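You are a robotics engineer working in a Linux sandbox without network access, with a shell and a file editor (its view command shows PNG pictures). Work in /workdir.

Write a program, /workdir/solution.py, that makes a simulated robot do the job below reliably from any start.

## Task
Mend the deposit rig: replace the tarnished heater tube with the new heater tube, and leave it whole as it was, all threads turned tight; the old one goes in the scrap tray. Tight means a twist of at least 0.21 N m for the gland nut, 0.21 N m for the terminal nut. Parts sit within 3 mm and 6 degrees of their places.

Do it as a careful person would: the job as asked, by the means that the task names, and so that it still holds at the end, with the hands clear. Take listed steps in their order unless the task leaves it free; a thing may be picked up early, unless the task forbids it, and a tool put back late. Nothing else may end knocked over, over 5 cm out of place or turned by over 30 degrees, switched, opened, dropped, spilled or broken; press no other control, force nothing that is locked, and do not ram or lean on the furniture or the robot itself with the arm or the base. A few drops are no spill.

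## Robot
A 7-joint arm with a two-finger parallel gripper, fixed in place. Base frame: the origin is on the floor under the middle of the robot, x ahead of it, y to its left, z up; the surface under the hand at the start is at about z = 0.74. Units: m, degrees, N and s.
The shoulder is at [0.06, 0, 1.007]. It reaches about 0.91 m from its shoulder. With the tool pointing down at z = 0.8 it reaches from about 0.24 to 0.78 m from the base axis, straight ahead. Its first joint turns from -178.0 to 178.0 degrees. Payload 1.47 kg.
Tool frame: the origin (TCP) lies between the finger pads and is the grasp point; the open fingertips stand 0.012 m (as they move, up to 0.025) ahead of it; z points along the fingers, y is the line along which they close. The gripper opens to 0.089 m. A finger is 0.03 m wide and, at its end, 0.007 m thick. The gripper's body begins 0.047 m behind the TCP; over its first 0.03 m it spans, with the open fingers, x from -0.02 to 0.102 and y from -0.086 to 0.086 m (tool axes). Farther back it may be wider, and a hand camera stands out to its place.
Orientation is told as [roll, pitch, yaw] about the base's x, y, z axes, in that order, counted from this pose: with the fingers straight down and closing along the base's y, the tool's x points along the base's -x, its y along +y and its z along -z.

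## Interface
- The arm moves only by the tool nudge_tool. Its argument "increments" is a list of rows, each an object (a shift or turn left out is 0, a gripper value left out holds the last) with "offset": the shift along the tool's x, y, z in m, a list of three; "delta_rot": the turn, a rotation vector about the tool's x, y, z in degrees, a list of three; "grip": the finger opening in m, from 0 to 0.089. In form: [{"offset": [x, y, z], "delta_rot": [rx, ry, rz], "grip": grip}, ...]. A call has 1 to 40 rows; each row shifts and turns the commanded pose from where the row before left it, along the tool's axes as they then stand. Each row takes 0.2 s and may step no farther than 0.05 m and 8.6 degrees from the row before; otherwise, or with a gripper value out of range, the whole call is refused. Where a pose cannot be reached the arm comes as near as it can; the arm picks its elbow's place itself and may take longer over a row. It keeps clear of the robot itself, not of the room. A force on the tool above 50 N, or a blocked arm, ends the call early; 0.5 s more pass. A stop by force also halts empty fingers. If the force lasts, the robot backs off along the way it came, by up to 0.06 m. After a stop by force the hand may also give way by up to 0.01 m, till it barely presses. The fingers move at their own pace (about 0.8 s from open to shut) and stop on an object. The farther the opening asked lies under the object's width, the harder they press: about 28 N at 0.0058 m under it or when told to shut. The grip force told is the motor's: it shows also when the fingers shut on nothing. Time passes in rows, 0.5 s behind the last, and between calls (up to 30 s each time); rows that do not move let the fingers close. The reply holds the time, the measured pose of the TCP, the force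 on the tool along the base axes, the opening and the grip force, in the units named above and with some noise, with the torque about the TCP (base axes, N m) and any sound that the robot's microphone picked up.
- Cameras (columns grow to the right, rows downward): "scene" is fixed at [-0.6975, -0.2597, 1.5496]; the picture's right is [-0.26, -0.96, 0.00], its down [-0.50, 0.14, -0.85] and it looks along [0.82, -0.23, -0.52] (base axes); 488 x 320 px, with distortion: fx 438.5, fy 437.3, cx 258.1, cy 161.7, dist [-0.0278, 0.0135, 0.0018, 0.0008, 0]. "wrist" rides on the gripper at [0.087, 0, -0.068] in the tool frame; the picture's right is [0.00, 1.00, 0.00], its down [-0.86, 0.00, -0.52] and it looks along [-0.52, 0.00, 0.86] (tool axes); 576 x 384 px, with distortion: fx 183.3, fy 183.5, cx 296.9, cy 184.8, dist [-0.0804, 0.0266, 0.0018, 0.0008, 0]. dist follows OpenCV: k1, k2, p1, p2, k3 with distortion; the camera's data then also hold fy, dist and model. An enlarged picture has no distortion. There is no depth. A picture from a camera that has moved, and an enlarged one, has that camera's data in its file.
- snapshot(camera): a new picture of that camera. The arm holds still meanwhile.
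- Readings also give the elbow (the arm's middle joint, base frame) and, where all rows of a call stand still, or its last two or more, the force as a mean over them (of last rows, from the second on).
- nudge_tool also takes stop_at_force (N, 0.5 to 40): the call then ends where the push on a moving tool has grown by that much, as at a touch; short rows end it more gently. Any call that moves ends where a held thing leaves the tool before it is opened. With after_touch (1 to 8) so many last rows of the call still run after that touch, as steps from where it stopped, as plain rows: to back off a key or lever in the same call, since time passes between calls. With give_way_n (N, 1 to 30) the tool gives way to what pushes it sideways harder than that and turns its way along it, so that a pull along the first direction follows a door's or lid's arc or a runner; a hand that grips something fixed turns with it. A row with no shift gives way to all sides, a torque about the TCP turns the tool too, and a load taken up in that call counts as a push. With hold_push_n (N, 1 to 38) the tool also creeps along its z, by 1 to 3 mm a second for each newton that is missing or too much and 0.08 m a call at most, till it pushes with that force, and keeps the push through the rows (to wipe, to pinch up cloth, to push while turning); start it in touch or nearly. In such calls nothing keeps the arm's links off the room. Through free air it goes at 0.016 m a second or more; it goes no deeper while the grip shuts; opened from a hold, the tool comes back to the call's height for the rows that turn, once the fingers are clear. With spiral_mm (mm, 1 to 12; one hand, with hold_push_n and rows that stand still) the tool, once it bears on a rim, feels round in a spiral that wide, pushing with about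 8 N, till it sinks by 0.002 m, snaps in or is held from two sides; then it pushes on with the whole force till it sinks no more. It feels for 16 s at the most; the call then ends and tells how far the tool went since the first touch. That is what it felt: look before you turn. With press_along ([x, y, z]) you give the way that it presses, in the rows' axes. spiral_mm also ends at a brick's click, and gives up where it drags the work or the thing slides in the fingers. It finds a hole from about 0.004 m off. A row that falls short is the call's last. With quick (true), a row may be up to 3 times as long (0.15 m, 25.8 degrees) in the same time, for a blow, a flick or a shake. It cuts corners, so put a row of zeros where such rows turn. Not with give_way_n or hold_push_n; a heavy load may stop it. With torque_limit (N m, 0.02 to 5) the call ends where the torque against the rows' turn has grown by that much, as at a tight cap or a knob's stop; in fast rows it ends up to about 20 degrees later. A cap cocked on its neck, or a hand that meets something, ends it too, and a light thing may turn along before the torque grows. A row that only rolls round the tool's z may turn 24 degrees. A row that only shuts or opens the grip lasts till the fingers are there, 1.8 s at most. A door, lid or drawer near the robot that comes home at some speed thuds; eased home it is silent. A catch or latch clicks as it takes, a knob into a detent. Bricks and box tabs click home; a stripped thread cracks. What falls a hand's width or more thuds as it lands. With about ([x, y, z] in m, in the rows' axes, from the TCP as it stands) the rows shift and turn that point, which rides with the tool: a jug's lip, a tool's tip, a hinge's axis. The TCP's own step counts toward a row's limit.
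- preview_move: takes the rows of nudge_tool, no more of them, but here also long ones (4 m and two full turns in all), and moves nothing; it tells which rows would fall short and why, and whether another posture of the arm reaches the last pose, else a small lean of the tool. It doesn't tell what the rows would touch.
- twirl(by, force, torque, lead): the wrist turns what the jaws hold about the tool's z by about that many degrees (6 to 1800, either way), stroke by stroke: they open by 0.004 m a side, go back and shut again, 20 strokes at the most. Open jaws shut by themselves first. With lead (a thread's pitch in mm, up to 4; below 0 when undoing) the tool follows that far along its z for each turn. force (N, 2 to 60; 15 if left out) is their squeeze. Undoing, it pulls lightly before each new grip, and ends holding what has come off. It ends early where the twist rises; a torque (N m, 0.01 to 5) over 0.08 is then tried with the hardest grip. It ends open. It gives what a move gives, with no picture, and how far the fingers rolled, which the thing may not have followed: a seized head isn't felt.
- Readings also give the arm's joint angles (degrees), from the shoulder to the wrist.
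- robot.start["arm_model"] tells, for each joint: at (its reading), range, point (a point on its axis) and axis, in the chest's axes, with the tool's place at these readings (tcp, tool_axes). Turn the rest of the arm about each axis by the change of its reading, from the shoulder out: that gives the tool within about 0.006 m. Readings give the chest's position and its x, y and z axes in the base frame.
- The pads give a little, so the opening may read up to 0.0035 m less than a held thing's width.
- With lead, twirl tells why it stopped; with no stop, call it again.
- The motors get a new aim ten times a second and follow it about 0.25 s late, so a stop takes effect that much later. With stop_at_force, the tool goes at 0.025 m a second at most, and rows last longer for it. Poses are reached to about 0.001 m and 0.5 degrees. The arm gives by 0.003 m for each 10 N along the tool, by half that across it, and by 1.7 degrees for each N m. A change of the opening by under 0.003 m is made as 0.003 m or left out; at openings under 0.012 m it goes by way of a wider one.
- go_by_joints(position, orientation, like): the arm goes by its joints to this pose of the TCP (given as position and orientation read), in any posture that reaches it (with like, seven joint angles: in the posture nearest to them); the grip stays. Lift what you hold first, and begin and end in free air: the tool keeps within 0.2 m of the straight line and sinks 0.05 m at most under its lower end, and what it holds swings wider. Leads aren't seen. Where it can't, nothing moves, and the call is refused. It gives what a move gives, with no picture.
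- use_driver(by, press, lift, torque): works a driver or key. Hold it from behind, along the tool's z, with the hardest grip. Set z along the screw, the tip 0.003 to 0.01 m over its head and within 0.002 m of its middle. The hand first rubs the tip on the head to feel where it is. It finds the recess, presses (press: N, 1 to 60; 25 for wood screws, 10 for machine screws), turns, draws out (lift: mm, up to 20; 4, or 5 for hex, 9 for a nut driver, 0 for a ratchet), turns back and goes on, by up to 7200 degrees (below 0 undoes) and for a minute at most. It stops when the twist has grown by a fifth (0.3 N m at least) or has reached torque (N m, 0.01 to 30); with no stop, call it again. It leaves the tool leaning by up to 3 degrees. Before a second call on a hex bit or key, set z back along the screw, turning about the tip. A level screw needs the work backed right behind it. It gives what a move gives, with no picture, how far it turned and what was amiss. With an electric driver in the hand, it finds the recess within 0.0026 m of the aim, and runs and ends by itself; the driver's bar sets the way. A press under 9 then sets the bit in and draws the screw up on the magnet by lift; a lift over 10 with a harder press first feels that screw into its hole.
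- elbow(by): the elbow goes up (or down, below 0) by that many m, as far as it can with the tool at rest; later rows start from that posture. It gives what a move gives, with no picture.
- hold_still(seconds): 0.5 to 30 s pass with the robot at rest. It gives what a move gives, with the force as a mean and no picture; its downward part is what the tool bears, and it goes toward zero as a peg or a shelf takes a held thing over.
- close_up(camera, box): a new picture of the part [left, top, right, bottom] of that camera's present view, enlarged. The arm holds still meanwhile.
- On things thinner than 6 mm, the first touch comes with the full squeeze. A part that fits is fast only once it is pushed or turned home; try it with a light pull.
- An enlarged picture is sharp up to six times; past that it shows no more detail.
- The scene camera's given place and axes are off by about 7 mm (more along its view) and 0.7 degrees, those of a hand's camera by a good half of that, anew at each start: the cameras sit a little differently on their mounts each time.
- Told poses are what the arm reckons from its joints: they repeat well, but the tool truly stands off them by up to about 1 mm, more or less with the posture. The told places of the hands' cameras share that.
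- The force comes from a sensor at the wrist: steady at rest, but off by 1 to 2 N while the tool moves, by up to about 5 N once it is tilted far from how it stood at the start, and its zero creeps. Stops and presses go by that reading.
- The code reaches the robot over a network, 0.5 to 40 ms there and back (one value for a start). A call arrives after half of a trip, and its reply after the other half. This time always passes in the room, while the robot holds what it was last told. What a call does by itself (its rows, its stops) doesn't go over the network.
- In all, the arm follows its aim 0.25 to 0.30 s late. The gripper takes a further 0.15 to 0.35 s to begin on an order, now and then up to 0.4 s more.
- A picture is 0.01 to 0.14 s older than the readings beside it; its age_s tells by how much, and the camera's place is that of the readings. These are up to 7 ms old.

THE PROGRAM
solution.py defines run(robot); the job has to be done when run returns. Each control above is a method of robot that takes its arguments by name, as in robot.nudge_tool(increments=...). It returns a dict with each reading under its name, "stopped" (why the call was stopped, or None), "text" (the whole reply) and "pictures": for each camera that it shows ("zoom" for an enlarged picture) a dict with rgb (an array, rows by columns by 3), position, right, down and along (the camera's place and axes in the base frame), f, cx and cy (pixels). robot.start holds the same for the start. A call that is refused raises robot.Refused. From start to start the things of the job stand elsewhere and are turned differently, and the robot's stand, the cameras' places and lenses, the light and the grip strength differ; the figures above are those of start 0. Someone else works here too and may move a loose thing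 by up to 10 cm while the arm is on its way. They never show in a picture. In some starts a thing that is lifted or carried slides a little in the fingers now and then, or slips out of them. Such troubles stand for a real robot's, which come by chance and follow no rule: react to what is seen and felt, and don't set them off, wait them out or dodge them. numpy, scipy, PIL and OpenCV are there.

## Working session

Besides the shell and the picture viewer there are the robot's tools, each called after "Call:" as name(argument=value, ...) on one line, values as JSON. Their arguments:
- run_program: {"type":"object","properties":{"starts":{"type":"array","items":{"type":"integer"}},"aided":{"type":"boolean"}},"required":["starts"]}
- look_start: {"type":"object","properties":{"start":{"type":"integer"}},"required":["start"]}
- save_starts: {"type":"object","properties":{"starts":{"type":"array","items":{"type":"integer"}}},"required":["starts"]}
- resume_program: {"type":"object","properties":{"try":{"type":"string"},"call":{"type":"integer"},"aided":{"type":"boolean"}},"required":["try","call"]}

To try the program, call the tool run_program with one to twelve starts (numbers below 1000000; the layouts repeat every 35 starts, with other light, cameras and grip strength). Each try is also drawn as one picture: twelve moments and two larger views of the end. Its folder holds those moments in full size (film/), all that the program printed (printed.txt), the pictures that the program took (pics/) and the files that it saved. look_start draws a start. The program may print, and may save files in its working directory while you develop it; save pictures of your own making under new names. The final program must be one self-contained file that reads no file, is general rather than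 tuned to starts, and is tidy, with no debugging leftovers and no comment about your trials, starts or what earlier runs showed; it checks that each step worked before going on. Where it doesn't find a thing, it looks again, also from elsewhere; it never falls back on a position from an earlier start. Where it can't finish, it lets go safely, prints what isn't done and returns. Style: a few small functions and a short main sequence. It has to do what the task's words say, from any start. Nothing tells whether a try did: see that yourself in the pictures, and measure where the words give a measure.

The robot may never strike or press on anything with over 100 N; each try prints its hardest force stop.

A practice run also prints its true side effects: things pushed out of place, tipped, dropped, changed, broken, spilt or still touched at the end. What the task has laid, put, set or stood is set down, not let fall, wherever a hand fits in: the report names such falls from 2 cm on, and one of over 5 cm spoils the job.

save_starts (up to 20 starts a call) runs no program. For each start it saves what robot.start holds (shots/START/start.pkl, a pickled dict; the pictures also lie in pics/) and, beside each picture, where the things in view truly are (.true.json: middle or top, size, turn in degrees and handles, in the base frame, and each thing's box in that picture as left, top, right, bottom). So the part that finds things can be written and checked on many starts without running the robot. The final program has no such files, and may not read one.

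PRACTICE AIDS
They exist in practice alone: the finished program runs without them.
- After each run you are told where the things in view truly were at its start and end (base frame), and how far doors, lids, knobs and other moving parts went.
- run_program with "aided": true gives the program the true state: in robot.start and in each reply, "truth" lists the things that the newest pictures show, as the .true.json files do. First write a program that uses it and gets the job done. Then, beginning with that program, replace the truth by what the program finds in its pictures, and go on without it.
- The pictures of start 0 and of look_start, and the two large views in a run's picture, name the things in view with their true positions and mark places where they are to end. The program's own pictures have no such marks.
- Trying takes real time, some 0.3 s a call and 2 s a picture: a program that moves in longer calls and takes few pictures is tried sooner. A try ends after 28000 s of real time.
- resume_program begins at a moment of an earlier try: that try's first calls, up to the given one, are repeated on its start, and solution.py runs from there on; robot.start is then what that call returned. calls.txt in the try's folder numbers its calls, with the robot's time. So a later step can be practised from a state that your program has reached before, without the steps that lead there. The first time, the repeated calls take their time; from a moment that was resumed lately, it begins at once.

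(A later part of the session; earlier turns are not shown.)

```bash
cd /workdir && cat dev/p2_vision.py
```

```text
# ---------------------------------------------------------------- shapes
# A shape maps the eye's place in the thing's own frame to the points and tangents of the edges seen from there.

def ring(radius, centre):
    angle = np.linspace(0, 2 * np.pi, int(24 + 3000 * radius), endpoint=False)
    cos, sin = np.cos(angle), np.sin(angle)
    return np.c_[cos, sin, 0 * cos] * radius + centre, np.c_[-sin, cos, 0 * cos]


def line(start, end, spacing):
    start, way = np.array(start, float), np.subtract(end, start)
    length = np.linalg.norm(way)
    along = np.linspace(0, 1, int(4 + length / spacing))[:, None]
    return start + along * way, np.tile(way / length, (len(along), 1))


def joined(edges):
    return tuple(np.vstack(part) for part in zip(*edges))


def turned(profile, rings, walls):
    """A turned part. In mm: profile and rings as (height, radius), walls as (from, to, radius)."""
    heights, radii = np.array(profile).T / 1000
    circles = [ring(radius, height * UP) for height, radius in np.array(rings) / 1000]

    def shape(eye):
        sides = []
        for low, high, radius in np.array(walls) / 1000:
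            graze = np.degrees(np.arccos(radius / max(radius, np.hypot(*eye[:2]))))
            for rim in (radius * towards(heading(eye) + graze), radius * towards(heading(eye) - graze)):
                sides.append(line(rim + low * UP, rim + high * UP, 0.0025))
        points, tangents = joined(circles + sides)
        sight = (eye - points) / np.linalg.norm(eye - points, axis=1, keepdims=True)
        probe = points[:, None] + sight[:, None] * np.geomspace(0.001, 0.05, 20)[:, None]
        solid = np.interp(probe[..., 2], heights, radii, left=0, right=0) - 0.0002
        seen = (np.hypot(probe[..., 0], probe[..., 1]) >= solid).all(axis=1)
        return points[seen], tangents[seen]
    return shape


def block(length, width, height, corner, holes=(), solid=True):
    """The top of a block with round corners and its near lower edges. In mm: holes as (along, height, radius)."""
    length, width, height, corner = np.array([length, width, height, corner]) / 1000

    def shape(eye):
        edges = [ring(radius / 1000, [along / 1000, 0, z / 1000]) for along, z, radius in holes]
        for angle, out, half in ((0, length, width), (90, width, length), (180, length, width), (270, width, length)):
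            middle, run = towards(angle) * out / 2, towards(angle + 90) * (half / 2 - corner)
            near = solid and (eye - middle) @ towards(angle) > 0.01
            edges += [line(middle - run + z * UP, middle + run + z * UP, length / 30) for z in [height] + [0] * int(near)]
        return joined(edges)
    return shape


def tube_shape(lowest):
    """A heater tube, thick at its ends, as far as it stands out above `lowest` mm."""
    rings = [(0, 2.2), (1, 3), (48, 3), (113, 3), (160, 3), (161, 2.2)]
    walls = [(2, 46, 3), (52, 109, 1.95), (115, 159, 3)]
    return turned([(0, 2.2), (1, 3), (48, 3), (50, 1.95), (111, 1.95), (113, 3), (160, 3), (161, 2.2)],
                  [r for r in rings if r[0] > lowest and r[0] not in (48, 113)],
                  [(max(low, lowest), high, radius) for low, high, radius in walls if high > lowest])


NUT = turned([(0, 9.8), (3.2, 9.8), (3.3, 14.3), (16, 14.2), (17, 13.1)],
             [(17, 4.3), (17, 13.1), (16, 14.15), (3.3, 14.4), (0, 9.8), (0, 4.3)], [(4, 15, 14.45)])
GLAND = turned([(0, 14.2), (1.2, 15.3), (23.8, 15.2), (25, 14.1)],
               [(25, 4.1), (25, 14.1), (23.8, 15.15), (1.2, 15.45), (0, 14.2), (0, 8)], [(2, 23, 15.45)])
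BUSH = turned([(0, 4.7), (0.8, 5.4), (7.6, 5.4), (7.7, 7.5), (16.7, 7.5), (17, 7.25)],
              [(17, 7.18), (17, 4.43), (7.7, 7.52), (0.8, 5.38), (0, 3.3)], [(8.5, 16, 7.48), (1.5, 7, 5.38)])
TUBE = tube_shape(-1)
TUBE_TOP = tube_shape(124)
BAR = block(134.8, 22.4, 10, 4, [(along, *rim) for along in (-55, 0, 55) for rim in ((10, 5.4), (9, 4.3))])
HOLDER = block(96, 60, 44, 5, [(-24, 44, 4), (24, 44, 4)])
TRAY = block(218, 98, 22, 14, solid=False)


# ---------------------------------------------------------------- pictures

Fit = namedtuple('Fit', 'score place axes')
SEEN = 0.45                                 # an outline with this score has been seen, if its tint is right
CLEAR = 0.6                                 # ... and with this score whatever its tint
GRID = 0.002


def tinted(rgb, tint):
    """How much each pixel has that tint, given as a box in (log red/green, log green/blue)."""
    red, green, blue = np.log(cv2.GaussianBlur(rgb.astype(np.float32), (0, 0), 0.7) + 8).transpose(2, 0, 1)
    (a0, a1), (b0, b1) = tint
    a, b = red - green, green - blue
    return np.clip(np.minimum.reduce([a - a0, a1 - a, b - b0, b1 - b]) / 0.1 + 0.5, 0, 1)


RED = ((0.45, 3.0), (-0.45, 0.3))
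COPPER = ((0.22, 1.1), (0.3, 2.0))
BRASS = ((-0.15, 0.28), (0.38, 2.0))
TEAL = ((-3.0, -0.55), (-0.22, 0.25))
BLUE = ((-2.0, -0.2), (-2.0, -0.45))


class View:
    """A picture and the place that it was taken from."""

    def __init__(self, picture, eye=None, axes=None):
        self.rgb = picture['rgb']
        self.eye = np.array(picture['position']) if eye is None else eye
        self.axes = told_axes(picture) if axes is None else axes
        self.focus = np.array([picture['f'], picture.get('fy', picture['f'])])
        self.centre = np.array([picture['cx'], picture['cy']])
        self.dist = picture.get('dist')
        fine, coarse = (cv2.GaussianBlur(self.rgb.astype(np.float32), (0, 0), blur) for blur in (1.0, 5.0))
        self.slopes = [cv2.Sobel(fine, -1, dx, 1 - dx, scale=1 / 8) / (coarse + 25) for dx in (1, 0)]

    def project(self, points):
        local = (points - self.eye) @ self.axes
        flat = local[..., :2] / np.maximum(local[..., 2:], 1e-3)
        if self.dist is not None:
            square = np.minimum((flat ** 2).sum(axis=-1, keepdims=True), 9)
            flat = flat * (1 + self.dist[0] * square + self.dist[1] * square ** 2)
        return flat * self.focus + self.centre

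    def scale(self, point):
        return self.focus[0] / ((point - self.eye) @ self.axes[:, 2])

    def outline(self, shape, place, axes):
        """The shape's edge points, their pixels and the edges' normals in the picture."""
        points, tangents = shape(axes.T @ (self.eye - place))
        pixels = self.project(place + points @ axes.T)
        run = self.project(place + (points + 1e-4 * tangents) @ axes.T) - pixels
        run /= np.linalg.norm(run, axis=1, keepdims=True) + 1e-12
        return points, pixels, np.c_[-run[:, 1], run[:, 0]]

    def edginess(self, pixels, normals):
        """From 0 to 1: how clearly edges run through these pixels."""
        dx, dy = (sample(slope, pixels) for slope in self.slopes)
        nx, ny = normals[..., :1].astype(np.float32), normals[..., 1:].astype(np.float32)
        step = np.linalg.norm(dx * nx + dy * ny, axis=-1) - 0.5 * np.linalg.norm(dx * ny - dy * nx, axis=-1)
        step = np.maximum(step, 0)
        return step / (step + 0.03)

    def score(self, shape, place, axes):
        return float(self.edginess(*self.outline(shape, place, axes)[1:]).mean())

    def share(self, tint, shape, fit):
        """How much of a fitted shape has that tint."""
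        pixels = self.outline(shape, fit.place, fit.axes)[1]
        inside = [pixels + (np.roll(pixels, len(pixels) // k, axis=0) - pixels) * 0.3 for k in (2, 3, 5)]
        return float(sample(tinted(self.rgb, tint), np.array(inside)).mean())

    def floor_plan(self, z):
        """A grid of level points at that height round the eye, and their colours."""
        steps = np.arange(-0.45, 0.45, GRID)
        grid = np.stack(np.meshgrid(steps, steps, [0.0]), axis=-1)[:, :, 0] + at_height(self.eye, z)
        return grid, sample(self.rgb, self.project(grid))

    def patches(self, tint, z, area):
        """Where patches of that tint lie, taken to be at height z, the likeliest for that area first."""
        grid, plan = self.floor_plan(z)
        _, labels, stats, _ = cv2.connectedComponentsWithStats((tinted(plan, tint) > 0.5).astype(np.uint8))
        misfit = np.abs(np.log(stats[:, cv2.CC_STAT_AREA] * GRID ** 2 / area))
        return [grid[labels == k].mean(axis=0) for k in np.argsort(misfit) if k and misfit[k] < 1.6]

    def streaks(self, z, length):
        """The middles of thin straight things of that length, the clearest first."""
        grid, plan = self.floor_plan(z)
        ground = cv2.medianBlur(plan, 11).astype(np.float32)
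        thin = np.minimum(np.abs(plan - ground).sum(axis=2) / (0.2 * ground.sum(axis=2) + 10), 1)
        x, y = np.mgrid[-55:56, -55:56][::-1] * GRID
        scores = np.zeros_like(thin)
        for angle in np.radians(range(0, 180, 2)):
            along, across = np.abs([x * np.cos(angle) + y * np.sin(angle), y * np.cos(angle) - x * np.sin(angle)])
            body = (along < length / 2) & (across < 0.002)
            beyond = (np.abs(along - length / 2 - 0.015) < 0.01) & (across < 0.002)
            beside = (along < length / 2) & (np.abs(across - 0.012) < 0.002)
            kernel = body / body.sum() - 0.7 * beyond / beyond.sum() - 0.7 * beside / beside.sum()
            scores = np.maximum(scores, cv2.filter2D(thin, -1, kernel))
        peaks = (scores > 0.25) & (scores == cv2.dilate(scores, np.ones((21, 21))))
        log('      streaks', [(round(float(s), 2), np.round(p[:2], 3).tolist()) for s, p in sorted(zip(scores[peaks], grid[peaks]), key=lambda k: -k[0])[:6]])  # DEV
        return grid[peaks][np.argsort(-scores[peaks])]


def told_axes(picture):
    return Rotation.from_matrix(np.column_stack([picture[k] for k in ('right', 'down', 'along')])).as_matrix()


def sample(image, pixels):
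    rows = pixels.reshape(-1, pixels.shape[-2], 2).astype(np.float32)
    return cv2.remap(image, rows, None, cv2.INTER_LINEAR).reshape(pixels.shape[:-1] + image.shape[2:])


def search(view, shape, poses, reach, plane=LEVEL[:2]):
    """The best match of a shape, over the given poses (place, axes) and over shifts in a plane."""
    scale = view.scale(poses[0][0])
    while True:
        steps = np.linspace(-reach, reach, int(np.clip(reach * scale, 13, 101)) | 1)
        shifts = np.stack(np.meshgrid(steps, steps), axis=-1).reshape(-1, 2) @ plane
        fits = []
        for place, axes in poses:
            points, _, normals = view.outline(shape, place, axes)
            scores = view.edginess(view.project(place + points @ axes.T + shifts[:, None]), normals).mean(axis=1)
            fits.append(Fit(float(scores.max()), place + shifts[scores.argmax()], axes))
        fits.sort(key=lambda fit: -fit.score)
        poses, reach = [fit[1:] for fit in fits[:8]], 1.5 * (steps[1] - steps[0])
        if reach * scale < 1.5:
            return fits[0]


def nearest_edges(view, shape, place, axes, window):
    points, pixels, normals = view.outline(shape, place, axes)
    offsets = np.arange(-window, window + 0.1, 0.25)
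    across = view.edginess(pixels[:, None] + normals[:, None] * offsets[:, None], normals[:, None])
    peaks = np.where((across >= np.roll(across, 1, 1)) & (across > np.roll(across, -1, 1)), across, 0)
    peaks[:, [0, -1]] = 0
    pick = (peaks * np.exp(-0.5 * (offsets / window) ** 2)).argmax(axis=1)
    return points, pixels + normals * offsets[pick, None], normals, peaks[np.arange(len(pick)), pick]


def refine(view, shape, fit, leeway, frame=LEVEL, pivot=0.0):
    """Draws a fit onto the picture's edges.

    `leeway` is how far it may be off along (mm) and about (degrees) the frame's axes, 0 where it is known. It turns
    about the point of its own z at `pivot`.
    """
    def pose(x):
        x = x * leeway
        axes = Rotation.from_rotvec(frame @ x[3:], degrees=True).as_matrix() @ fit.axes
        return fit.place + frame @ x[:3] / 1000 + pivot * (fit.axes - axes)[:, 2], axes

    def misfit(x, points, pixels, normals, weights):
        place, axes = pose(x)
        return np.r_[x, weights * ((view.project(place + points @ axes.T) - pixels) * normals).sum(axis=1)]

    x = np.zeros(6)
    for window in (6, 4, 3, 2, 2):
        edges = nearest_edges(view, shape, *pose(x), window)
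        x = least_squares(misfit, x, args=edges, loss='soft_l1', f_scale=0.7, max_nfev=15).x
    note(view, shape, fit.place, fit.axes, *pose(x))  # DEV
    return Fit(view.score(shape, *pose(x)), *pose(x))


class HandCamera:
    """Takes enlarged pictures, and corrects them for how the camera sits on its mount."""
    PLACE = np.array([0.0865, 0.0, -0.068])
    AXES = Rotation.from_matrix([[0, -0.856, -0.517], [1, 0, 0], [0, -0.517, 0.856]]).as_matrix()

    def __init__(self, arm):
        self.arm = arm
        if 'wrist' not in arm.robot.start.get('pictures', {}): arm.robot.start['pictures'] = arm.robot.r.snapshot(camera='wrist')['pictures']  # DEV
        self.whole = View(arm.robot.start['pictures']['wrist'])
        self.error = np.zeros(6)

    def pose(self, tcp, axes, error):
        return (tcp + axes @ (self.AXES.T @ self.PLACE + error[:3]),
                axes @ Rotation.from_rotvec(error[3:]).as_matrix())

    def view(self, picture):
        view = View(picture, *self.pose(self.arm.tcp, told_axes(picture), self.error))
        view.tcp, view.told = self.arm.tcp, told_axes(picture)
        view.tool = view.told @ self.AXES.T
        keep(view)  # DEV
        return view

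    def overview(self):
        self.arm.rest()
        return self.view(self.arm.robot.snapshot(camera='wrist')['pictures']['wrist'])

    def look(self, shape, poses, margin):
        """An enlarged picture that takes in a shape in all these poses, with that much room round it."""
        self.arm.rest()
        whole = self.whole
        whole.eye, whole.axes = self.pose(self.arm.tcp, self.arm.axes @ self.AXES, self.error)
        size = np.array(whole.rgb.shape[1::-1])
        points = np.vstack([place + whole.outline(shape, place, axes)[0] @ axes.T for place, axes in poses])
        pixels = np.vstack([whole.project(points + k * margin * way) for way in whole.axes.T[:2] for k in (-1, 1)])
        low, high = np.clip([pixels.min(axis=0), pixels.max(axis=0)], 0, size)
        half = size / 2 * np.clip(((high - low) / size).max(), 1 / 6, 0.9)
        middle = np.clip((low + high) / 2, half, size - half)
        reply = self.arm.robot.close_up(camera='wrist', box=[int(k) for k in (*(middle - half), *(middle + half))])
        TRUTH.update({t['name']: t for t in reply.get('truth') or []})  # DEV
        return self.view(reply['pictures']['zoom'])

    def sight(self, shape, poses, reach, tint=None, leeway=(2, 2, 0, 0, 0, 3)):
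        """Measures a thing that is within `reach` of one of these poses; None if it is not there."""
        view = self.look(shape, poses, reach + 0.003)
        fit = refine(view, shape, search(view, shape, poses, reach), leeway)
        log('      sight', view.n, fit.score, tint and view.share(tint, shape, fit), fit.place, 'z', fit.axes[:, 2], 'yaw', heading(fit.axes[:, 0]))  # DEV
        seen = fit.score > SEEN and view.share(tint, shape, fit) > 0.2 if tint else fit.score > CLEAR
        return fit if seen else None

    def calibrate(self, views, shape, place):
        """Finds the mount's error from views of one fixed thing of known height, and returns where that stands."""
        poses = [(place + rise * UP, LEVEL) for rise in np.arange(-0.014, 0.015, 0.002)]
        fits = [refine(view, shape, search(view, shape, poses, 0.028), (15, 15, 15, 1, 1, 0)) for view in views]
        seen = [(view, view.axes.T @ (fit.place - view.eye)) for view, fit in zip(views, fits) if fit.score > CLEAR]

        def misfit(x):
            cameras = [(*self.pose(view.tcp, view.told, x[:6]), local) for view, local in seen]
            gaps = [eye + axes @ local - at_height(x[6:], place[2]) for eye, axes, local in cameras]
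            return np.r_[np.ravel(gaps) / 0.0004, x[:3] / 0.004, x[3:6] / 0.007]

        best = least_squares(misfit, np.r_[self.error, place[:2]], x_scale=1e-3, loss='soft_l1')
        log('calibrate', best.x * 1000, [round(f.score, 2) for f in fits], np.round(best.fun[:-6] * 0.4, 1))  # DEV
        if len(seen) < len(views) - 1 or np.abs(best.fun).max() > 4:
            raise Trouble('the views of the rig disagree')
        self.error = best.x[:6]
        return at_height(best.x[6:], place[2])


def rig_guesses(view):
    """Where the post may stand and how the rig is turned, by the colours of nuts, bar and post: the best first."""
    red, copper, brass = (cv2.dilate(tinted(view.rgb, tint), np.ones((2, 2))) for tint in (RED, COPPER, BRASS))
    steps = np.arange(-0.85, 0.85, 0.004)
    grid = np.stack(np.meshgrid(steps, steps, [0.0]), axis=-1)[:, :, 0]
    places = grid[(sample(red, view.project(grid + 0.91 * UP)) > 0.5) & (np.linalg.norm(grid, axis=2) < 0.9)]
    guesses = []
    for place in places:
        yaws = bearing(place) + np.arange(-75, 76, 5)
        ways = np.array([towards(yaw) for yaw in yaws])[:, None]

        def share(image, spots):
            along, z = np.array(spots).T[:, :, None]
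            return sample(image, view.project(place + ways * along + z * UP)).mean(axis=1)

        scores = (share(red, [(0, 0.905), (0, 0.915), (0.008, 0.912), (-0.008, 0.912)])
                  + share(copper, [(k, 0.897) for k in (-0.06, -0.042, -0.028, 0.028, 0.042, 0.06)]) * 2
                  + share(copper, [(0, z) for z in (0.8, 0.82, 0.84, 0.86)])
                  + share(brass, [(-0.055, 0.86), (-0.055, 0.87)]))
        guesses.append((scores.max(), at_height(place, TABLE), yaws[scores.argmax()]))
    best = []
    for guess in sorted(guesses, key=lambda g: -g[0]):
        if all(apart(guess[1], other[1]) > 0.05 for other in best):
            best.append(guess)
    return best[:3]
```

```bash
cd /workdir && sed -n 1,420p dev/p3_job.py
```

```text
# ---------------------------------------------------------------- the things on the bench

SPAN = 0.055                                # from the bore to the post
NECK_TOP = 0.8645
RIG_TOP = 0.915                             # of the tube and the stud
HOLDER_TOP = 0.784
TRAY_FLOOR = 0.744
TURNING = 17                                # the hand's lean on a part that it is to turn by a quarter
LAYING = 60                                 # ... and on an upright tube that it can also lay down


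@dataclass(eq=False)
class Part:
    name: str
    shape: object
    tint: object
    size: tuple                             # length, width between the fingers, height
    waist: float                            # where the fingers take it, above its foot
    hold: float                             # height of the TCP above its foot, for a grip on the rig
    seat: float                             # height of its foot in the whole rig
    rest: float                             # ... and at most, when it has only been put on
    pitch: float = 0.0                      # of its thread, in mm
    home: object = None                     # where its foot belongs
    place: object = None                    # where its foot was last seen or left
    axes: object = None

    def middle(self):
        return self.place + self.axes[:, 2] * self.size[2] / 2

    def raised(self):
        """Whether it is on the rig or in the holder."""
        return self.middle()[2] > 0.8

    def seated(self):
        return self.raised() and abs(self.place[2] - self.seat) < 0.0025

    def lying(self, spot, axes):
        """Its pose when it lies with these axes on that spot."""
        rise = self.size[2 if abs(axes[2, 2]) > 0.7 else 1] / 2
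        return spot + rise * UP - axes[:, 2] * self.size[2] / 2, axes

    def ways_to_lie(self, spot):
        if self.shape is BAR:
            ways = [turn('z', yaw) for yaw in range(0, 180, 3)]
        elif self.shape is TUBE:
            ways = [turn('yz', (90, yaw)) for yaw in range(0, 180, 2)]
        else:
            ways = [LEVEL, turn('y', 180)] + [turn('yz', (90, yaw)) for yaw in range(0, 360, 10)]
        return [self.lying(spot, axes) for axes in ways]

    def balls(self):
        length, width, height = self.size
        way = self.axes[:, 0] * (length - width) + self.axes[:, 2] * max(0, height - width)
        return [(*(self.middle() + way * k), width / 2) for k in np.linspace(-0.5, 0.5, 13)]


class Bench:
    """What is known of the rig and the things round it."""

    def __init__(self):
        self.nut = Part('terminal nut', NUT, RED, (0.028, 0.028, 0.017), 0.012, 0.028, 0.900, 0.911, 1.25)
        self.bar = Part('bus bar', BAR, COPPER, (0.134, 0.022, 0.010), 0.005, 0.0265, 0.890, 0.894)
        self.gland = Part('gland nut', GLAND, BRASS, (0.030, 0.030, 0.025), 0.012, 0.033, 0.855, 0.864, 1.5)
        self.bush = Part('insulator bush', BUSH, TEAL, (0.015, 0.015, 0.017), 0.012, 0.0345, 0.857, 0.862)
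        self.old = Part('tarnished tube', TUBE, None, (0.006, 0.006, 0.161), 0.143, 0.146, 0.754, 0.775)
        self.new = Part('new tube', TUBE, None, (0.006, 0.006, 0.161), 0.143, 0.146, 0.754, 0.775)
        self.parts = [self.nut, self.bar, self.gland, self.bush, self.old, self.new]
        self.bore = self.yaw = self.tray = self.holder = None

    def set_rig(self, post, bore):
        self.bore, self.yaw = at_height(bore, TABLE), heading(post - bore)
        for part in self.parts:
            part.home = at_height(post if part in (self.nut, self.bar) else bore, part.seat)

    def at(self, along, left, z=TABLE):
        """A point told from the bore: along the bar towards the post, and to the left of that."""
        return at_height(self.bore + turn('z', self.yaw) @ [along, left, 0], z)

    def side_for(self, lean):
        """The camera's side at which a hand with that lean gets at the rig."""
        return self.yaw if abs(lean) < 45 else bearing(self.bore) + 235

    def sockets(self):
        return [self.holder.place + self.holder.axes @ [along, 0, 0.004] for along in (-0.024, 0.024)]

    def over_tray(self, point):
        return (np.abs((point - self.tray.place) @ self.tray.axes)[:2] < (0.107, 0.047)).all()

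    def on_floor(self, point):
        """The spot under a point: on the rig's base plate, in the tray or on the table."""
        if (np.abs((point - self.at(0.03, 0)) @ turn('z', self.yaw))[:2] < (0.07, 0.05)).all():
            return at_height(point, 0.748)
        return at_height(point, TRAY_FLOOR if self.over_tray(point) else TABLE)

    def balls(self, but):
        """All that is in the way, but for one part, as balls (x, y, z, radius)."""
        balls = [(*self.at(along, left, z), 0.012) for z in np.arange(0.75, 0.91, 0.01)
                 for along, left, top in ((0, 0, 0.855), (SPAN, 0, 0.905), (0, 0.02, 0.83), (0, 0.04, 0.85)) if z < top]
        balls += [(*(self.tray.place + self.tray.axes @ [x, y, 0.018]), 0.004) for x in np.linspace(-0.107, 0.107, 15)
                  for y in np.linspace(-0.047, 0.047, 7) if abs(x) > 0.1 or abs(y) > 0.04]
        balls += [(*(self.holder.place + self.holder.axes @ [x, y, z]), 0.016)
                  for x in np.linspace(-0.034, 0.034, 5) for y in (-0.016, 0, 0.016) for z in (0.01, 0.032)]
        return np.array(balls + [ball for part in self.parts if part is not but for ball in part.balls()])

    def awkwardness(self, part, tcp, axes):
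        """0 where the hand, open round a part, stays clear of all else and the arm gets there with ease."""
        balls = self.balls(part)
        local, finger = (balls[:, :3] - tcp) @ axes, part.size[1] / 2 + 0.015
        boxes = [((-0.016, -finger, -0.02), (0.016, finger, FINGERTIPS)),
                 ((-0.02, -finger - 0.03, -0.05), (0.02, finger + 0.03, -0.005)),
                 ((-0.03, -0.075, -0.09), (0.11, 0.075, -0.047)),
                 ((-0.05, -0.06, -0.35), (0.11, 0.06, -0.09))]
        gaps = [np.linalg.norm(local - np.clip(local, low, high), axis=1) - balls[:, 3] for low, high in boxes]
        lacks = [0.012 - np.min(gaps), overreach(tcp + 0.04 * UP, axes), 0.3 - apart(tcp - 0.25 * axes[:, 2], SHOULDER)]
        return 20000 * np.maximum(lacks, 0).sum()

    def free_spots(self, part):
        """Spots on the table with room for a part, the handiest first."""
        balls, room = self.balls(part), max(part.size) / 2 + 0.035
        spots = [self.at(along, left) for along in (-0.14, -0.21) for left in np.arange(-0.36, 0.2, 0.07)]
        spots = [spot for spot in spots if (apart(spot, balls.T) > room + balls[:, 3]).all()]
        return sorted(spots, key=lambda spot: apart(spot, self.at(0, -0.16)))


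def best_tilt(upright_lean):
    """The least tilt at which a part can be laid on the table, if the hand holds it upright at that lean."""
    return next((tilt for tilt in (0, 90, -90) if TURNING - 95 < wrap(upright_lean + tilt) < 35), 180)


# ---------------------------------------------------------------- the hand and what it holds

class Hand:
    """Takes, carries and lets go of parts. `offset` and `attitude` are the held part's pose in the tool's frame."""

    def __init__(self, arm, camera):
        self.arm, self.camera = arm, camera
        self.part = self.offset = self.attitude = None

    def reach_for(self, part, tcp, axes):
        """Lowers the open fingers round a part."""
        self.arm.grip(part.size[1] + 0.016)
        self.arm.travel(tcp + 0.04 * UP, axes)
        if not self.arm.go(tcp, step=0.01, touch=5) and self.arm.tcp[2] > tcp[2] + 0.004:
            raise Trouble(f'the fingers met something at the {part.name}')

    def take(self, part, tcp, axes):
        self.reach_for(part, tcp, axes)
        self.arm.grip(0.0)
        self.note(part)

    def note(self, part):
        """Notes how a part sits in the fingers that have closed on it."""
        self.part = part
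        top = self.arm.axes.T @ part.axes[:, 2]
        self.attitude = turn('y', np.degrees(np.arctan2(top[0], top[2])))
        self.offset = self.arm.axes.T @ (part.place - self.arm.tcp) * [1, 0, 1]
        self.make_sure()

    def holds(self):
        return self.part is not None and abs(self.arm.width - self.part.size[1]) < 0.003

    def make_sure(self):
        if not self.holds():
            raise Trouble(f'the {self.part.name} is not in the fingers')

    def pose(self):
        return self.arm.tcp + self.arm.axes @ self.offset, self.arm.axes @ self.attitude

    def measure(self):
        """Looks how the held part sits in the fingers now; False if that cannot be made out.

        A tube lies in the camera's line of sight, so it is taken to sit as it was gripped.
        """
        part, pads = self.part, np.array([0, 0, 0.015])
        if part.shape is TUBE:
            return True
        view = self.camera.look(part.shape, [self.pose()], 0.012)
        tool = view.tool
        poses = [(view.tcp + tool @ (pads + turn('y', tilt) @ (self.offset - pads)),
                  tool @ turn('y', tilt) @ self.attitude) for tilt in range(-15, 16, 3)]
        fit = search(view, part.shape, poses, 0.014, tool.T[[0, 2]])
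        fit = refine(view, part.shape, fit, (4, 1, 4, 0.3, 3, 0.3), tool, part.waist)
        log('      hold', view.n, part.name, fit.score, 'was', self.offset * 1000, 'is', tool.T @ (fit.place - view.tcp) * 1000, 'z', tool.T @ fit.axes[:, 2], fit.place, true(part.name))  # DEV
        if fit.score > SEEN:
            self.offset, self.attitude = tool.T @ (fit.place - view.tcp), tool.T @ fit.axes
        return fit.score > SEEN

    def lean_for(self, tilt):
        """The hand's lean at which the held part's top is tilted that far towards the camera's side."""
        return wrap(tilt - np.degrees(np.arctan2(self.attitude[0, 2], -self.attitude[2, 2])))

    def laying(self, spot, side, tilt):
        """The part's foot and the hand's axes when the held part lies on that spot with that tilt."""
        axes = hand(side, self.lean_for(tilt))
        return self.part.lying(spot, axes @ self.attitude)[0], axes

    def bring(self, foot, axes, **how):
        self.arm.go(foot - axes @ self.offset, axes, **how)
        self.make_sure()

    def lift(self, height):
        """Draws the held part straight up until its foot is that high; one that is caught is left where it is."""
        rise = height - self.pose()[0][2]
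        if rise > 0 and not self.arm.go(self.arm.aim + rise * UP, step=0.01, touch=15):
            name = self.part.name
            self.let_go()
            raise Trouble(f'the {name} does not come up')

    def carry(self, foot, axes):
        hanging = max(-(pose @ self.offset)[2] for pose in (axes, self.arm.aim_axes))
        self.arm.travel(foot - axes @ self.offset, axes, max(TRAVEL - 0.015, RIG_TOP + 0.02 + hanging))

    def lower(self, foot, axes):
        """Lowers the held part until it, or a finger, bears on something."""
        self.bring(foot - 0.008 * UP, axes, step=0.003, touch=3)
        log('      lowered', self.part.name, self.pose()[0])  # DEV

    def let_go(self):
        part, self.part = self.part, None
        part.place, part.axes = self.pose()
        self.arm.grip(part.size[1] + 0.012)
        self.arm.go(self.arm.aim + 0.04 * UP, step=0.02)


# ---------------------------------------------------------------- finding things

class Finder:
    """Looks for things with the hand camera and notes them on the bench."""

    def __init__(self, arm, camera, bench):
        self.arm, self.camera, self.bench = arm, camera, bench

    def rig_candidates(self):
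        guesses = [g for picture in self.arm.robot.start['pictures'].values() for g in rig_guesses(View(picture))]
        spots = [place for score, place, _ in sorted(guesses, key=lambda g: -g[0]) if score > 3]
        for spot in spots + [SHOULDER + 0.55 * towards(side) for side in (0, -45, 45, -90, 90)]:
            self.arm.unfold(at_height(spot - 0.1 * towards(bearing(spot)), 1.1))
            for score, place, yaw in rig_guesses(self.camera.overview()):
                log('rig guess', score, place, yaw)  # DEV
                if score > 2:
                    yield at_height(place, self.bench.nut.seat), yaw

    def rig(self):
        for post, yaw in self.rig_candidates():
            self.arm.go(at_height(post, 1.04), hand(bearing(post)))
            poses = [(post + rise * UP, LEVEL) for rise in (-0.008, 0, 0.008)]
            nut = self.camera.sight(NUT, poses, 0.03, RED, (15, 15, 15, 0, 0, 0))
            if nut:
                return self.measure_rig(at_height(nut.place, post[2]), yaw)
        raise Trouble('the rig was not found')

    def measure_rig(self, post, yaw):
        arm, camera, bench = self.arm, self.camera, self.bench
        views = []
        for side, z in ((0, 1.02), (-100, 1.02), (-100, 0.95), (0, 0.95), (100, 0.95), (100, 1.02)):
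            arm.go(at_height(post, z), hand(bearing(post) + side))
            views.append(camera.look(NUT, [(post, LEVEL)], 0.02))
        post = camera.calibrate(views, NUT, post)
        poses = [(at_height(post, bench.bar.seat), turn('z', yaw + k)) for k in range(-30, 31, 2)]
        bar = camera.sight(BAR, poses, 0.002, COPPER)
        if not bar:
            raise Trouble('the bus bar was not found')
        bench.set_rig(post, post - SPAN * bar.axes[:, 0])
        for part in bench.parts:
            part.place, part.axes = part.home, bar.axes

    def tray(self, lean=0):
        """Looks for the tray near where it was or should be, and then farther round."""
        bench = self.bench
        _, place, axes = bench.tray or (0, bench.at(0.04, -0.25), turn('z', bench.yaw - 90))
        for along, left, reach, spread in ((0, -0.15, 0.01, 3), (0, -0.15, 0.12, 45), (-0.08, -0.22, 0.12, 90)):
            self.arm.travel(bench.at(along, left, 1.0), hand(bench.yaw - 90, lean))
            tray = self.camera.sight(TRAY, [(place, turn('z', k) @ axes) for k in range(-spread, spread + 1, 3)], reach)
            log('tray', true('scrap tray'))  # DEV
            if tray:
                bench.tray = tray
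                return
        raise Trouble('the scrap tray was not found')

    def holder(self):
        """Finds the holder, and tells whether the new tube stands in it."""
        bench = self.bench
        for along, left in ((0.02, 0.14), (-0.1, 0.25), (0.15, 0.25)):
            self.arm.travel(bench.at(along, left, 1.04), hand(bench.yaw), 1.04)
            for patch in self.camera.overview().patches(BLUE, TABLE + 0.03, 0.008):
                if apart(patch, bench.at(0.05, 0.15)) > 0.3:
                    continue
                self.arm.go(at_height(patch, TRAVEL), hand(bearing(patch)))
                poses = [(at_height(patch, TABLE), turn('z', yaw)) for yaw in range(0, 180, 4)]
                holder = self.camera.sight(HOLDER, poses, 0.025, BLUE)
                log('holder', patch, true('heater tube holder'))  # DEV
                if holder:
                    bench.holder = holder
                    return self.sight(bench.new, TUBE_TOP, [(socket, LEVEL) for socket in bench.sockets()], 0.006)
        raise Trouble('the holder was not found')

    def sight(self, part, shape, poses, reach, leeway=(2, 2, 0, 0, 0, 0)):
        fit = self.camera.sight(shape, poses, reach, part.tint, leeway)
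        log('   seen', part.name, fit and fit.place, true(part.name))  # DEV
        if fit:
            part.place, part.axes = fit.place, fit.axes
        return fit is not None

    def on_rig(self, part):
        """Looks whether a part is on the rig, seated or higher up."""
        shape, highest = (TUBE_TOP, 0.8) if part.shape is TUBE else (part.shape, RIG_TOP + 0.002)
        leeway = (0.5, 0.5, 2, 0, 0, 2) if part.shape is BAR else (2, 2, 2, 0, 0, 0)
        for low, high in ((part.seat - 0.003, part.rest + 0.002), (part.rest, highest)):
            self.arm.travel(at_height(part.home, max(0.95, high + part.size[2] + 0.03)), hand(self.bench.yaw))
            poses = [(at_height(part.home, z), turn('z', self.bench.yaw)) for z in np.arange(low, high, 0.002)]
            if self.sight(part, shape, poses, 0.003, leeway):
                return True
        return False

    def lies_near(self, part, point, reach):
        """Looks whether a part lies on the bench near that point, any way up."""
        self.arm.travel(at_height(point, TRAVEL), hand(self.bench.yaw - 90))
        return self.sight(part, part.shape, part.ways_to_lie(self.bench.on_floor(point)), reach, (3, 3, 1, 1, 1, 5))

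    def lies_round(self, part, spot):
        """Looks over the bench round that spot, from two sides, and closely at what might be the part."""
        bench = self.bench
        for side in (-90, 60):
            self.arm.travel(at_height(spot, 1.0), hand(bench.yaw + side))
            view = self.camera.overview()
            if part.shape is TUBE:
                hints = [hint for hint in view.streaks(TABLE + 0.003, part.size[2])
                         if part is bench.old or apart(hint, bench.old.middle()) > 0.12]
            else:
                hints = view.patches(part.tint, TABLE + 0.01, part.size[0] * part.size[1])
            hints = [hint for hint in hints if apart(hint, spot) < 0.3]
            log('   hints', view.n, np.array(hints[:3]), true(part.name))  # DEV
            if any(self.lies_near(part, hint, 0.015) for hint in hints[:3]):
                return True
        return False

    def part(self, part):
        """Finds a part that may have been moved or may have fallen."""
        last = part.middle()
        spots = [self.bench.at(*spot) for spot in ((-0.12, -0.1), (0.03, -0.25), (-0.08, 0.15), (0.12, 0))]
        if not ((self.on_rig(part) if part.raised() else self.lies_near(part, last, 0.02))
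                or self.lies_round(part, last) or self.on_rig(part)
                or any(self.lies_round(part, spot) for spot in spots)):
            raise Trouble(f'the {part.name} was not found')


# ---------------------------------------------------------------- the job

class Job:
    def __init__(self, robot):
        self.arm = Arm(robot)
        self.camera = HandCamera(self.arm)
        self.bench = Bench()
        self.hand = Hand(self.arm, self.camera)
        self.find = Finder(self.arm, self.camera, self.bench)

    # ------------------------------------------------------------ taking and setting down

    def unscrew(self, part):
        self.hand.reach_for(part, part.place + part.hold * UP, hand(self.bench.yaw))
        if 'come off' not in self.arm.twirl(by=-1500, lead=-part.pitch):
            raise Trouble(f'the {part.name} has not come off its thread')
        part.place = at_height(part.place, self.arm.tcp[2] - part.hold)
        self.hand.note(part)

    def tighten(self, part):
        self.hand.reach_for(part, at_height(part.home, part.place[2] + part.hold), hand(self.bench.yaw))
        if 'torque asked for' not in self.arm.twirl(by=1800, lead=part.pitch, torque=0.3):
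            raise Trouble(f'the {part.name} has not come tight')

    def take_from_rig(self, part):
        if part.pitch and part.place[2] < part.rest + 0.003:
            self.unscrew(part)
        elif part is self.bench.old:
            axes = hand(self.bench.side_for(LAYING), LAYING)
            self.hand.take(part, part.place + part.waist * UP - 0.018 * axes[:, 2], axes)
        else:
            self.hand.take(part, part.place + part.hold * UP, hand(self.bench.yaw))
        self.hand.lift(RIG_TOP + 0.007)

    def take_from_holder(self, tube):
        """Takes the tube with the hand as upright as the arm's reach allows."""
        tcp = tube.place + tube.hold * UP
        leans = [hand(bearing(tcp), lean) for lean in range(0, -31, -3)]
        self.hand.take(tube, tcp, min(leans, key=lambda axes: max(0, overreach(tcp + 0.055 * UP, axes))))
        self.hand.lift(HOLDER_TOP + 0.012)

    def grips(self, part):
        """The ways to take a part from the table, as (cost, part's pose, side, lean, fingertips' height)."""
        bench, top = self.bench, part.axes[:, 2]
        if part.shape is TUBE:
            for axes in (part.axes, part.axes @ turn('y', 180)):
                for lean in (LAYING - 90, -15):
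                    yield lean, part.lying(bench.on_floor(part.middle()), axes), heading(-axes[:, 2]), lean, -0.001
            return
        if part.shape is BAR or abs(top[2]) < 0.7:
            sides = heading(part.axes[:, 0] if part.shape is BAR else top) + np.array([0, 180])
        else:
            sides = bench.yaw + np.arange(-90, 270, 15)
        for side in sides:
            tilt = np.degrees(np.arctan2(top @ towards(side), top[2]))
            for lean in (0, TURNING, 30, -15, -30, -45):
                gap = 0.0045 if part is bench.bush and top[2] > 0.7 else 0.0015
                yield abs(best_tilt(lean - tilt)) + abs(lean), (part.place, part.axes), side, lean, gap

    def take_from_table(self, part):
        """Takes a part by the grip that has room and lets it be stood up soonest."""
        bench, plans = self.bench, []
        for cost, (place, part_axes), side, lean, gap in self.grips(part):
            axes, floor = hand(side, lean), bench.on_floor(part.middle())[2]
            tips = at_height(place + part.waist * part_axes[:, 2], floor + gap + 0.015 * abs(axes[2, 0]))
            tcp = tips - FINGERTIPS * axes[:, 2]
            cost += abs(wrap(side - bench.yaw + 90)) / 20 + bench.awkwardness(part, tcp, axes)
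            plans.append((cost, place, part_axes, tcp, axes))
        cost, part.place, part.axes, tcp, axes = min(plans, key=lambda plan: plan[0])  # DEV
        log('      grip', round(cost), 'side', round(wrap(camera_side(axes) - bench.yaw)), 'lean', round(np.degrees(np.arcsin(-axes[2, 0]))), 'awkward', round(bench.awkwardness(part, tcp, axes)))  # DEV
        _, part.place, part.axes, tcp, axes = min(plans, key=lambda plan: plan[0])
        self.hand.take(part, tcp, axes)
        self.hand.lift(self.hand.pose()[0][2] + 0.02)
```

```bash
cd /workdir && sed -n '421,$p' dev/p3_job.py
```

```text
    def set_down(self):
        """Sets the held part on a free spot, as nearly upright as the hand can turn it."""
        bench, held = self.bench, self.hand
        tilt, plans = best_tilt(held.lean_for(0)), []
        for rank, spot in enumerate(bench.free_spots(held.part)):
            for side in bench.yaw + np.array([-90, -45, 0, 45, 90]):
                foot, axes = held.laying(spot, side, tilt)
                cost = rank + (side - bench.yaw) / 100 + bench.awkwardness(held.part, foot - axes @ held.offset, axes)
                plans.append((cost, spot, side))
        if not plans:
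            raise Trouble('there is no room on the table')
        _, spot, side = min(plans, key=lambda plan: plan[0])
        foot, axes = held.laying(spot, side, tilt)
        held.carry(foot + 0.035 * UP, axes)
        held.measure()
        held.lower(*held.laying(spot, side, tilt))
        held.let_go()

    def fetch(self, part):
        """Ends with the part in the hand, ready to be put on, after standing it up if it has toppled."""
        for _ in range(6):
            if part.raised():
                return self.take_from_rig(part)
            self.take_from_table(part)
            if part.shape is TUBE or abs(self.hand.lean_for(0)) < 10:
                return
            self.set_down()
            self.find.part(part)
        raise Trouble(f'the {part.name} could not be stood up')

    def put_on(self, mouth, seat):
        """Lowers the held part past the mouth, where it enters, towards its seat, and leaves it where it rests."""
        held, part = self.hand, self.hand.part
        side = self.bench.side_for(held.lean_for(0))
        held.carry(mouth + 0.018 * UP, hand(side, held.lean_for(0)))
        if not held.measure():
            raise Trouble(f'the {part.name} is not seen in the fingers')
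        axes = hand(side, held.lean_for(0))
        mouth = mouth + AIM_OFF  # DEV
        held.bring(mouth + 0.004 * UP, axes)
        for _ in range(4):
            foot = held.pose()[0]
            held.lower(seat if foot[2] < mouth[2] - 0.005 else at_height(foot, seat[2]), axes)
            if held.pose()[0][2] < part.rest:
                return held.let_go()
            self.arm.feel()
        raise Trouble(f'the {part.name} does not go on')

    def lay_in_tray(self):
        bench, held = self.bench, self.hand
        self.find.tray(held.lean_for(-90))
        foot, axes = held.laying(at_height(bench.tray.place, TRAY_FLOOR), heading(bench.tray.axes[:, 0]), -90)
        held.bring(foot + 0.1 * UP, axes)
        held.bring(foot + 0.035 * UP, axes)
        held.lower(foot, axes)
        held.let_go()

    def in_tray(self, tube):
        self.find.part(tube)
        if tube.raised():
            return False
        self.find.tray()
        return all(self.bench.over_tray(tube.middle() + k * tube.axes[:, 2]) for k in (-0.07, 0.07))

    def free_hand(self):
        """After a mishap: puts away what is still held, or notes that it is lost, and brings the hand up."""
        arm, bench, part = self.arm, self.bench, self.hand.part
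        arm.rest()
        self.camera.overview()  # DEV
        if self.hand.holds():
            self.hand.lift(self.hand.pose()[0][2] + 0.005 if apart(arm.tcp, bench.at(0.03, 0)) > 0.06 else RIG_TOP + 0.007)
            if part.shape is TUBE and abs(self.hand.lean_for(0)) < 45:
                socket = min(bench.sockets(), key=lambda socket: apart(socket, SHOULDER))
                self.put_on(at_height(socket, HOLDER_TOP), socket)
            else:
                self.set_down()
        elif part:
            part.place, part.axes = part.lying(bench.on_floor(arm.tcp), turn('y', 90))
            self.hand.part = None
        arm.grip(min(arm.width + 0.016, 0.06))
        arm.go(at_height(arm.aim, max(arm.aim[2], TRAVEL)))

    # ------------------------------------------------------------ the steps

    def survey(self):
        if self.bench.bore is None:
            self.find.rig()
        self.find.tray()
        if not self.find.holder():
            raise Trouble('the new tube was not found')

    def take_off(self, part):
        bench = self.bench
        self.find.part(part)
        if part.pitch and part.seated():
            part.home = at_height(part.place, part.seat)
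            bench.set_rig(bench.nut.home, bench.gland.home)
        if part.raised():
            self.take_from_rig(part)
            self.set_down()

    def scrap_old_tube(self):
        tube = self.bench.old
        if not self.in_tray(tube):
            self.fetch(tube)
            self.lay_in_tray()
            if not self.in_tray(tube):
                raise Trouble('the tarnished tube is not in the tray')

    def fit_new_tube(self):
        tube = self.bench.new
        if self.find.holder():
            self.take_from_holder(tube)
        else:
            self.find.part(tube)
            if tube.seated():
                return
            self.fetch(tube)
        self.put_on(at_height(tube.home, NECK_TOP), tube.home)
        if not (self.find.on_rig(tube) and tube.seated()):
            raise Trouble('the new tube is not seated')

    def put_back(self, part):
        self.find.part(part)
        if not part.seated():
            self.fetch(part)
            self.put_on(at_height(self.bench.new.place if part is self.bench.bush else part.home, RIG_TOP), part.home)
        if part.pitch:
            self.tighten(part)
        if not (self.find.on_rig(part) and part.seated()):
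            raise Trouble(f'the {part.name} is not seated')


AIM_OFF = np.zeros(3)  # DEV
def steps(job):
    bench = job.bench
    parts = [bench.nut, bench.bar, bench.gland, bench.bush]
    return ([('find the rig, the tray and the new tube', job.survey)]
            + [(f'take off the {part.name}', partial(job.take_off, part)) for part in parts]
            + [('put the tarnished tube in the scrap tray', job.scrap_old_tube), ('fit the new tube', job.fit_new_tube)]
            + [(f'put back the {part.name}', partial(job.put_back, part)) for part in reversed(parts)])


def attempt(job, step):
    """Tries a step a few times; True once it has worked."""
    for again in range(TRIES):
        try:
            if again:
                job.free_hand()
            step()
            return True
        except (Trouble, job.arm.robot.Refused) as trouble:
            print(f'Mishap: {trouble}.')
            log('TROUBLE', trouble)  # DEV
        finally:  # DEV
            dump()  # DEV
    return False


def run(robot):
    robot = Counted(robot)  # DEV
    job = Job(robot)
    first = resume(job)  # DEV
    todo = steps(job)
    for done, (name, step) in enumerate(todo):
        if done < first: continue  # DEV
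        save(job, done, name)  # DEV
        if not attempt(job, step):
            print('Not done:', '; '.join(name for name, _ in todo[done:]))
            break
    else:
        print('The rig is mended.')
    with suppress(Trouble, robot.Refused):
        job.free_hand()
```

Call:
run_program(starts=[0,2,5,6], aided=true)

```text
start 0: the program ran to its end; ended at 1119 s after 292 calls; force stops 0; side effects: none; picture: runs/026_start0/film.png
truly, at the start (base frame, m): new heater tube middle [0.509, -0.551, 0.824], turned 176.0 degrees; bus bar middle [0.37, -0.565, 0.895], turned -90.0 degrees; gland nut middle [0.37, -0.51, 0.867], turned -90.0 degrees; terminal nut middle [0.37, -0.565, 0.908], turned -90.0 degrees; tray top [0.12, -0.55, 0.744], turned 180.0 degrees; scrap tray middle [0.12, -0.55, 0.751], turned 180.0 degrees
truly, at the end (base frame, m): new heater tube middle [0.37, -0.51, 0.835], turned 149.0 degrees; bus bar middle [0.37, -0.565, 0.895], turned -90.0 degrees; gland nut middle [0.37, -0.51, 0.867], turned 38.0 degrees; terminal nut middle [0.37, -0.565, 0.908], turned 86.0 degrees; tarnished heater tube middle [0.118, -0.551, 0.747], turned -89.0 degrees; tray top [0.12, -0.55, 0.744], turned 180.0 degrees; heater tube holder middle [0.533, -0.553, 0.762], turned 176.0 degrees; leaflet middle [0.284, -0.828, 0.873], turned -168.0 degrees; scrap tray middle [0.12, -0.55, 0.751], turned 180.0 degrees
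The rig is mended.

start 2: the program ran to its end; ended at 1084 s after 296 calls; force stops 0; side effects: none; picture: runs/026_start2/film.png
truly, at the start (base frame, m): new heater tube middle [0.695, -0.266, 0.824], turned -68.0 degrees; bus bar middle [0.565, -0.33, 0.895], turned 0.0 degrees; gland nut middle [0.51, -0.33, 0.867], turned 0.0 degrees; terminal nut middle [0.565, -0.33, 0.908], turned 0.0 degrees; tray top [0.55, -0.58, 0.744], turned -90.0 degrees
truly, at the end (base frame, m): new heater tube middle [0.51, -0.33, 0.835], turned -49.0 degrees; bus bar middle [0.565, -0.329, 0.895], turned 0.0 degrees; gland nut middle [0.51, -0.33, 0.867], turned -175.0 degrees; terminal nut middle [0.565, -0.33, 0.908], turned -5.0 degrees; tarnished heater tube middle [0.553, -0.582, 0.747], turned -1.0 degrees; tray top [0.55, -0.58, 0.744], turned -90.0 degrees; heater tube holder middle [0.686, -0.244, 0.762], turned -68.0 degrees; scrap tray middle [0.55, -0.58, 0.751], turned -90.0 degrees; leaflet middle [0.918, -0.2, 0.873], turned -92.0 degrees
The rig is mended.

start 5: the program ran to its end; ended at 1103 s after 287 calls; force stops 0; side effects: none; picture: runs/026_start5/film.png
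truly, at the start (base frame, m): new heater tube middle [0.245, 0.533, 0.824], turned -41.0 degrees; bus bar middle [0.421, 0.52, 0.895], turned 45.0 degrees; gland nut middle [0.382, 0.481, 0.867], turned 45.0 degrees; terminal nut middle [0.421, 0.52, 0.908], turned 45.0 degrees; tarnished heater tube middle [0.382, 0.481, 0.834], turned 45.0 degrees; tray top [0.587, 0.332, 0.744], turned -45.0 degrees
truly, at the end (base frame, m): new heater tube middle [0.382, 0.481, 0.834], turned -75.0 degrees; bus bar middle [0.421, 0.52, 0.895], turned 45.0 degrees; gland nut middle [0.382, 0.481, 0.867], turned 67.0 degrees; terminal nut middle [0.421, 0.52, 0.908], turned 32.0 degrees; tarnished heater tube middle [0.589, 0.333, 0.747], turned 45.0 degrees; tray top [0.587, 0.333, 0.744], turned -45.0 degrees; heater tube holder middle [0.227, 0.548, 0.762], turned -41.0 degrees; scrap tray middle [0.587, 0.333, 0.751], turned -45.0 degrees; leaflet middle [0.586, 0.786, 0.873], turned -55.0 degrees
The rig is mended.

start 6: the program ran to its end; ended at 1232 s after 371 calls; force stops 0; side effects: none; picture: runs/026_start6/film.png
truly, at the start (base frame, m): new heater tube middle [0.639, -0.288, 0.824], turned -157.0 degrees; bus bar middle [0.52, -0.421, 0.895], turned -45.0 degrees; gland nut middle [0.481, -0.382, 0.867], turned -45.0 degrees; terminal nut middle [0.52, -0.421, 0.908], turned -45.0 degrees; tray top [0.332, -0.587, 0.744], turned -135.0 degrees
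truly, at the end (base frame, m): new heater tube middle [0.481, -0.382, 0.835], turned 169.0 degrees; bus bar middle [0.519, -0.421, 0.895], turned -45.0 degrees; gland nut middle [0.481, -0.382, 0.867], turned -89.0 degrees; terminal nut middle [0.52, -0.421, 0.908], turned -61.0 degrees; tarnished heater tube middle [0.336, -0.592, 0.747], turned 135.0 degrees; tray top [0.332, -0.587, 0.744], turned -135.0 degrees; heater tube holder middle [0.661, -0.278, 0.762], turned -157.0 degrees; leaflet middle [0.717, -0.618, 0.873], turned -150.0 degrees; scrap tray middle [0.332, -0.587, 0.751], turned -135.0 degrees
Mishap: a move was stopped: stopped in row 21: the held thing left the tool.
Mishap: a move was stopped: stopped in row 1: the held thing left the tool.
Mishap: the gland nut is not in the fingers.
The rig is mended.
```

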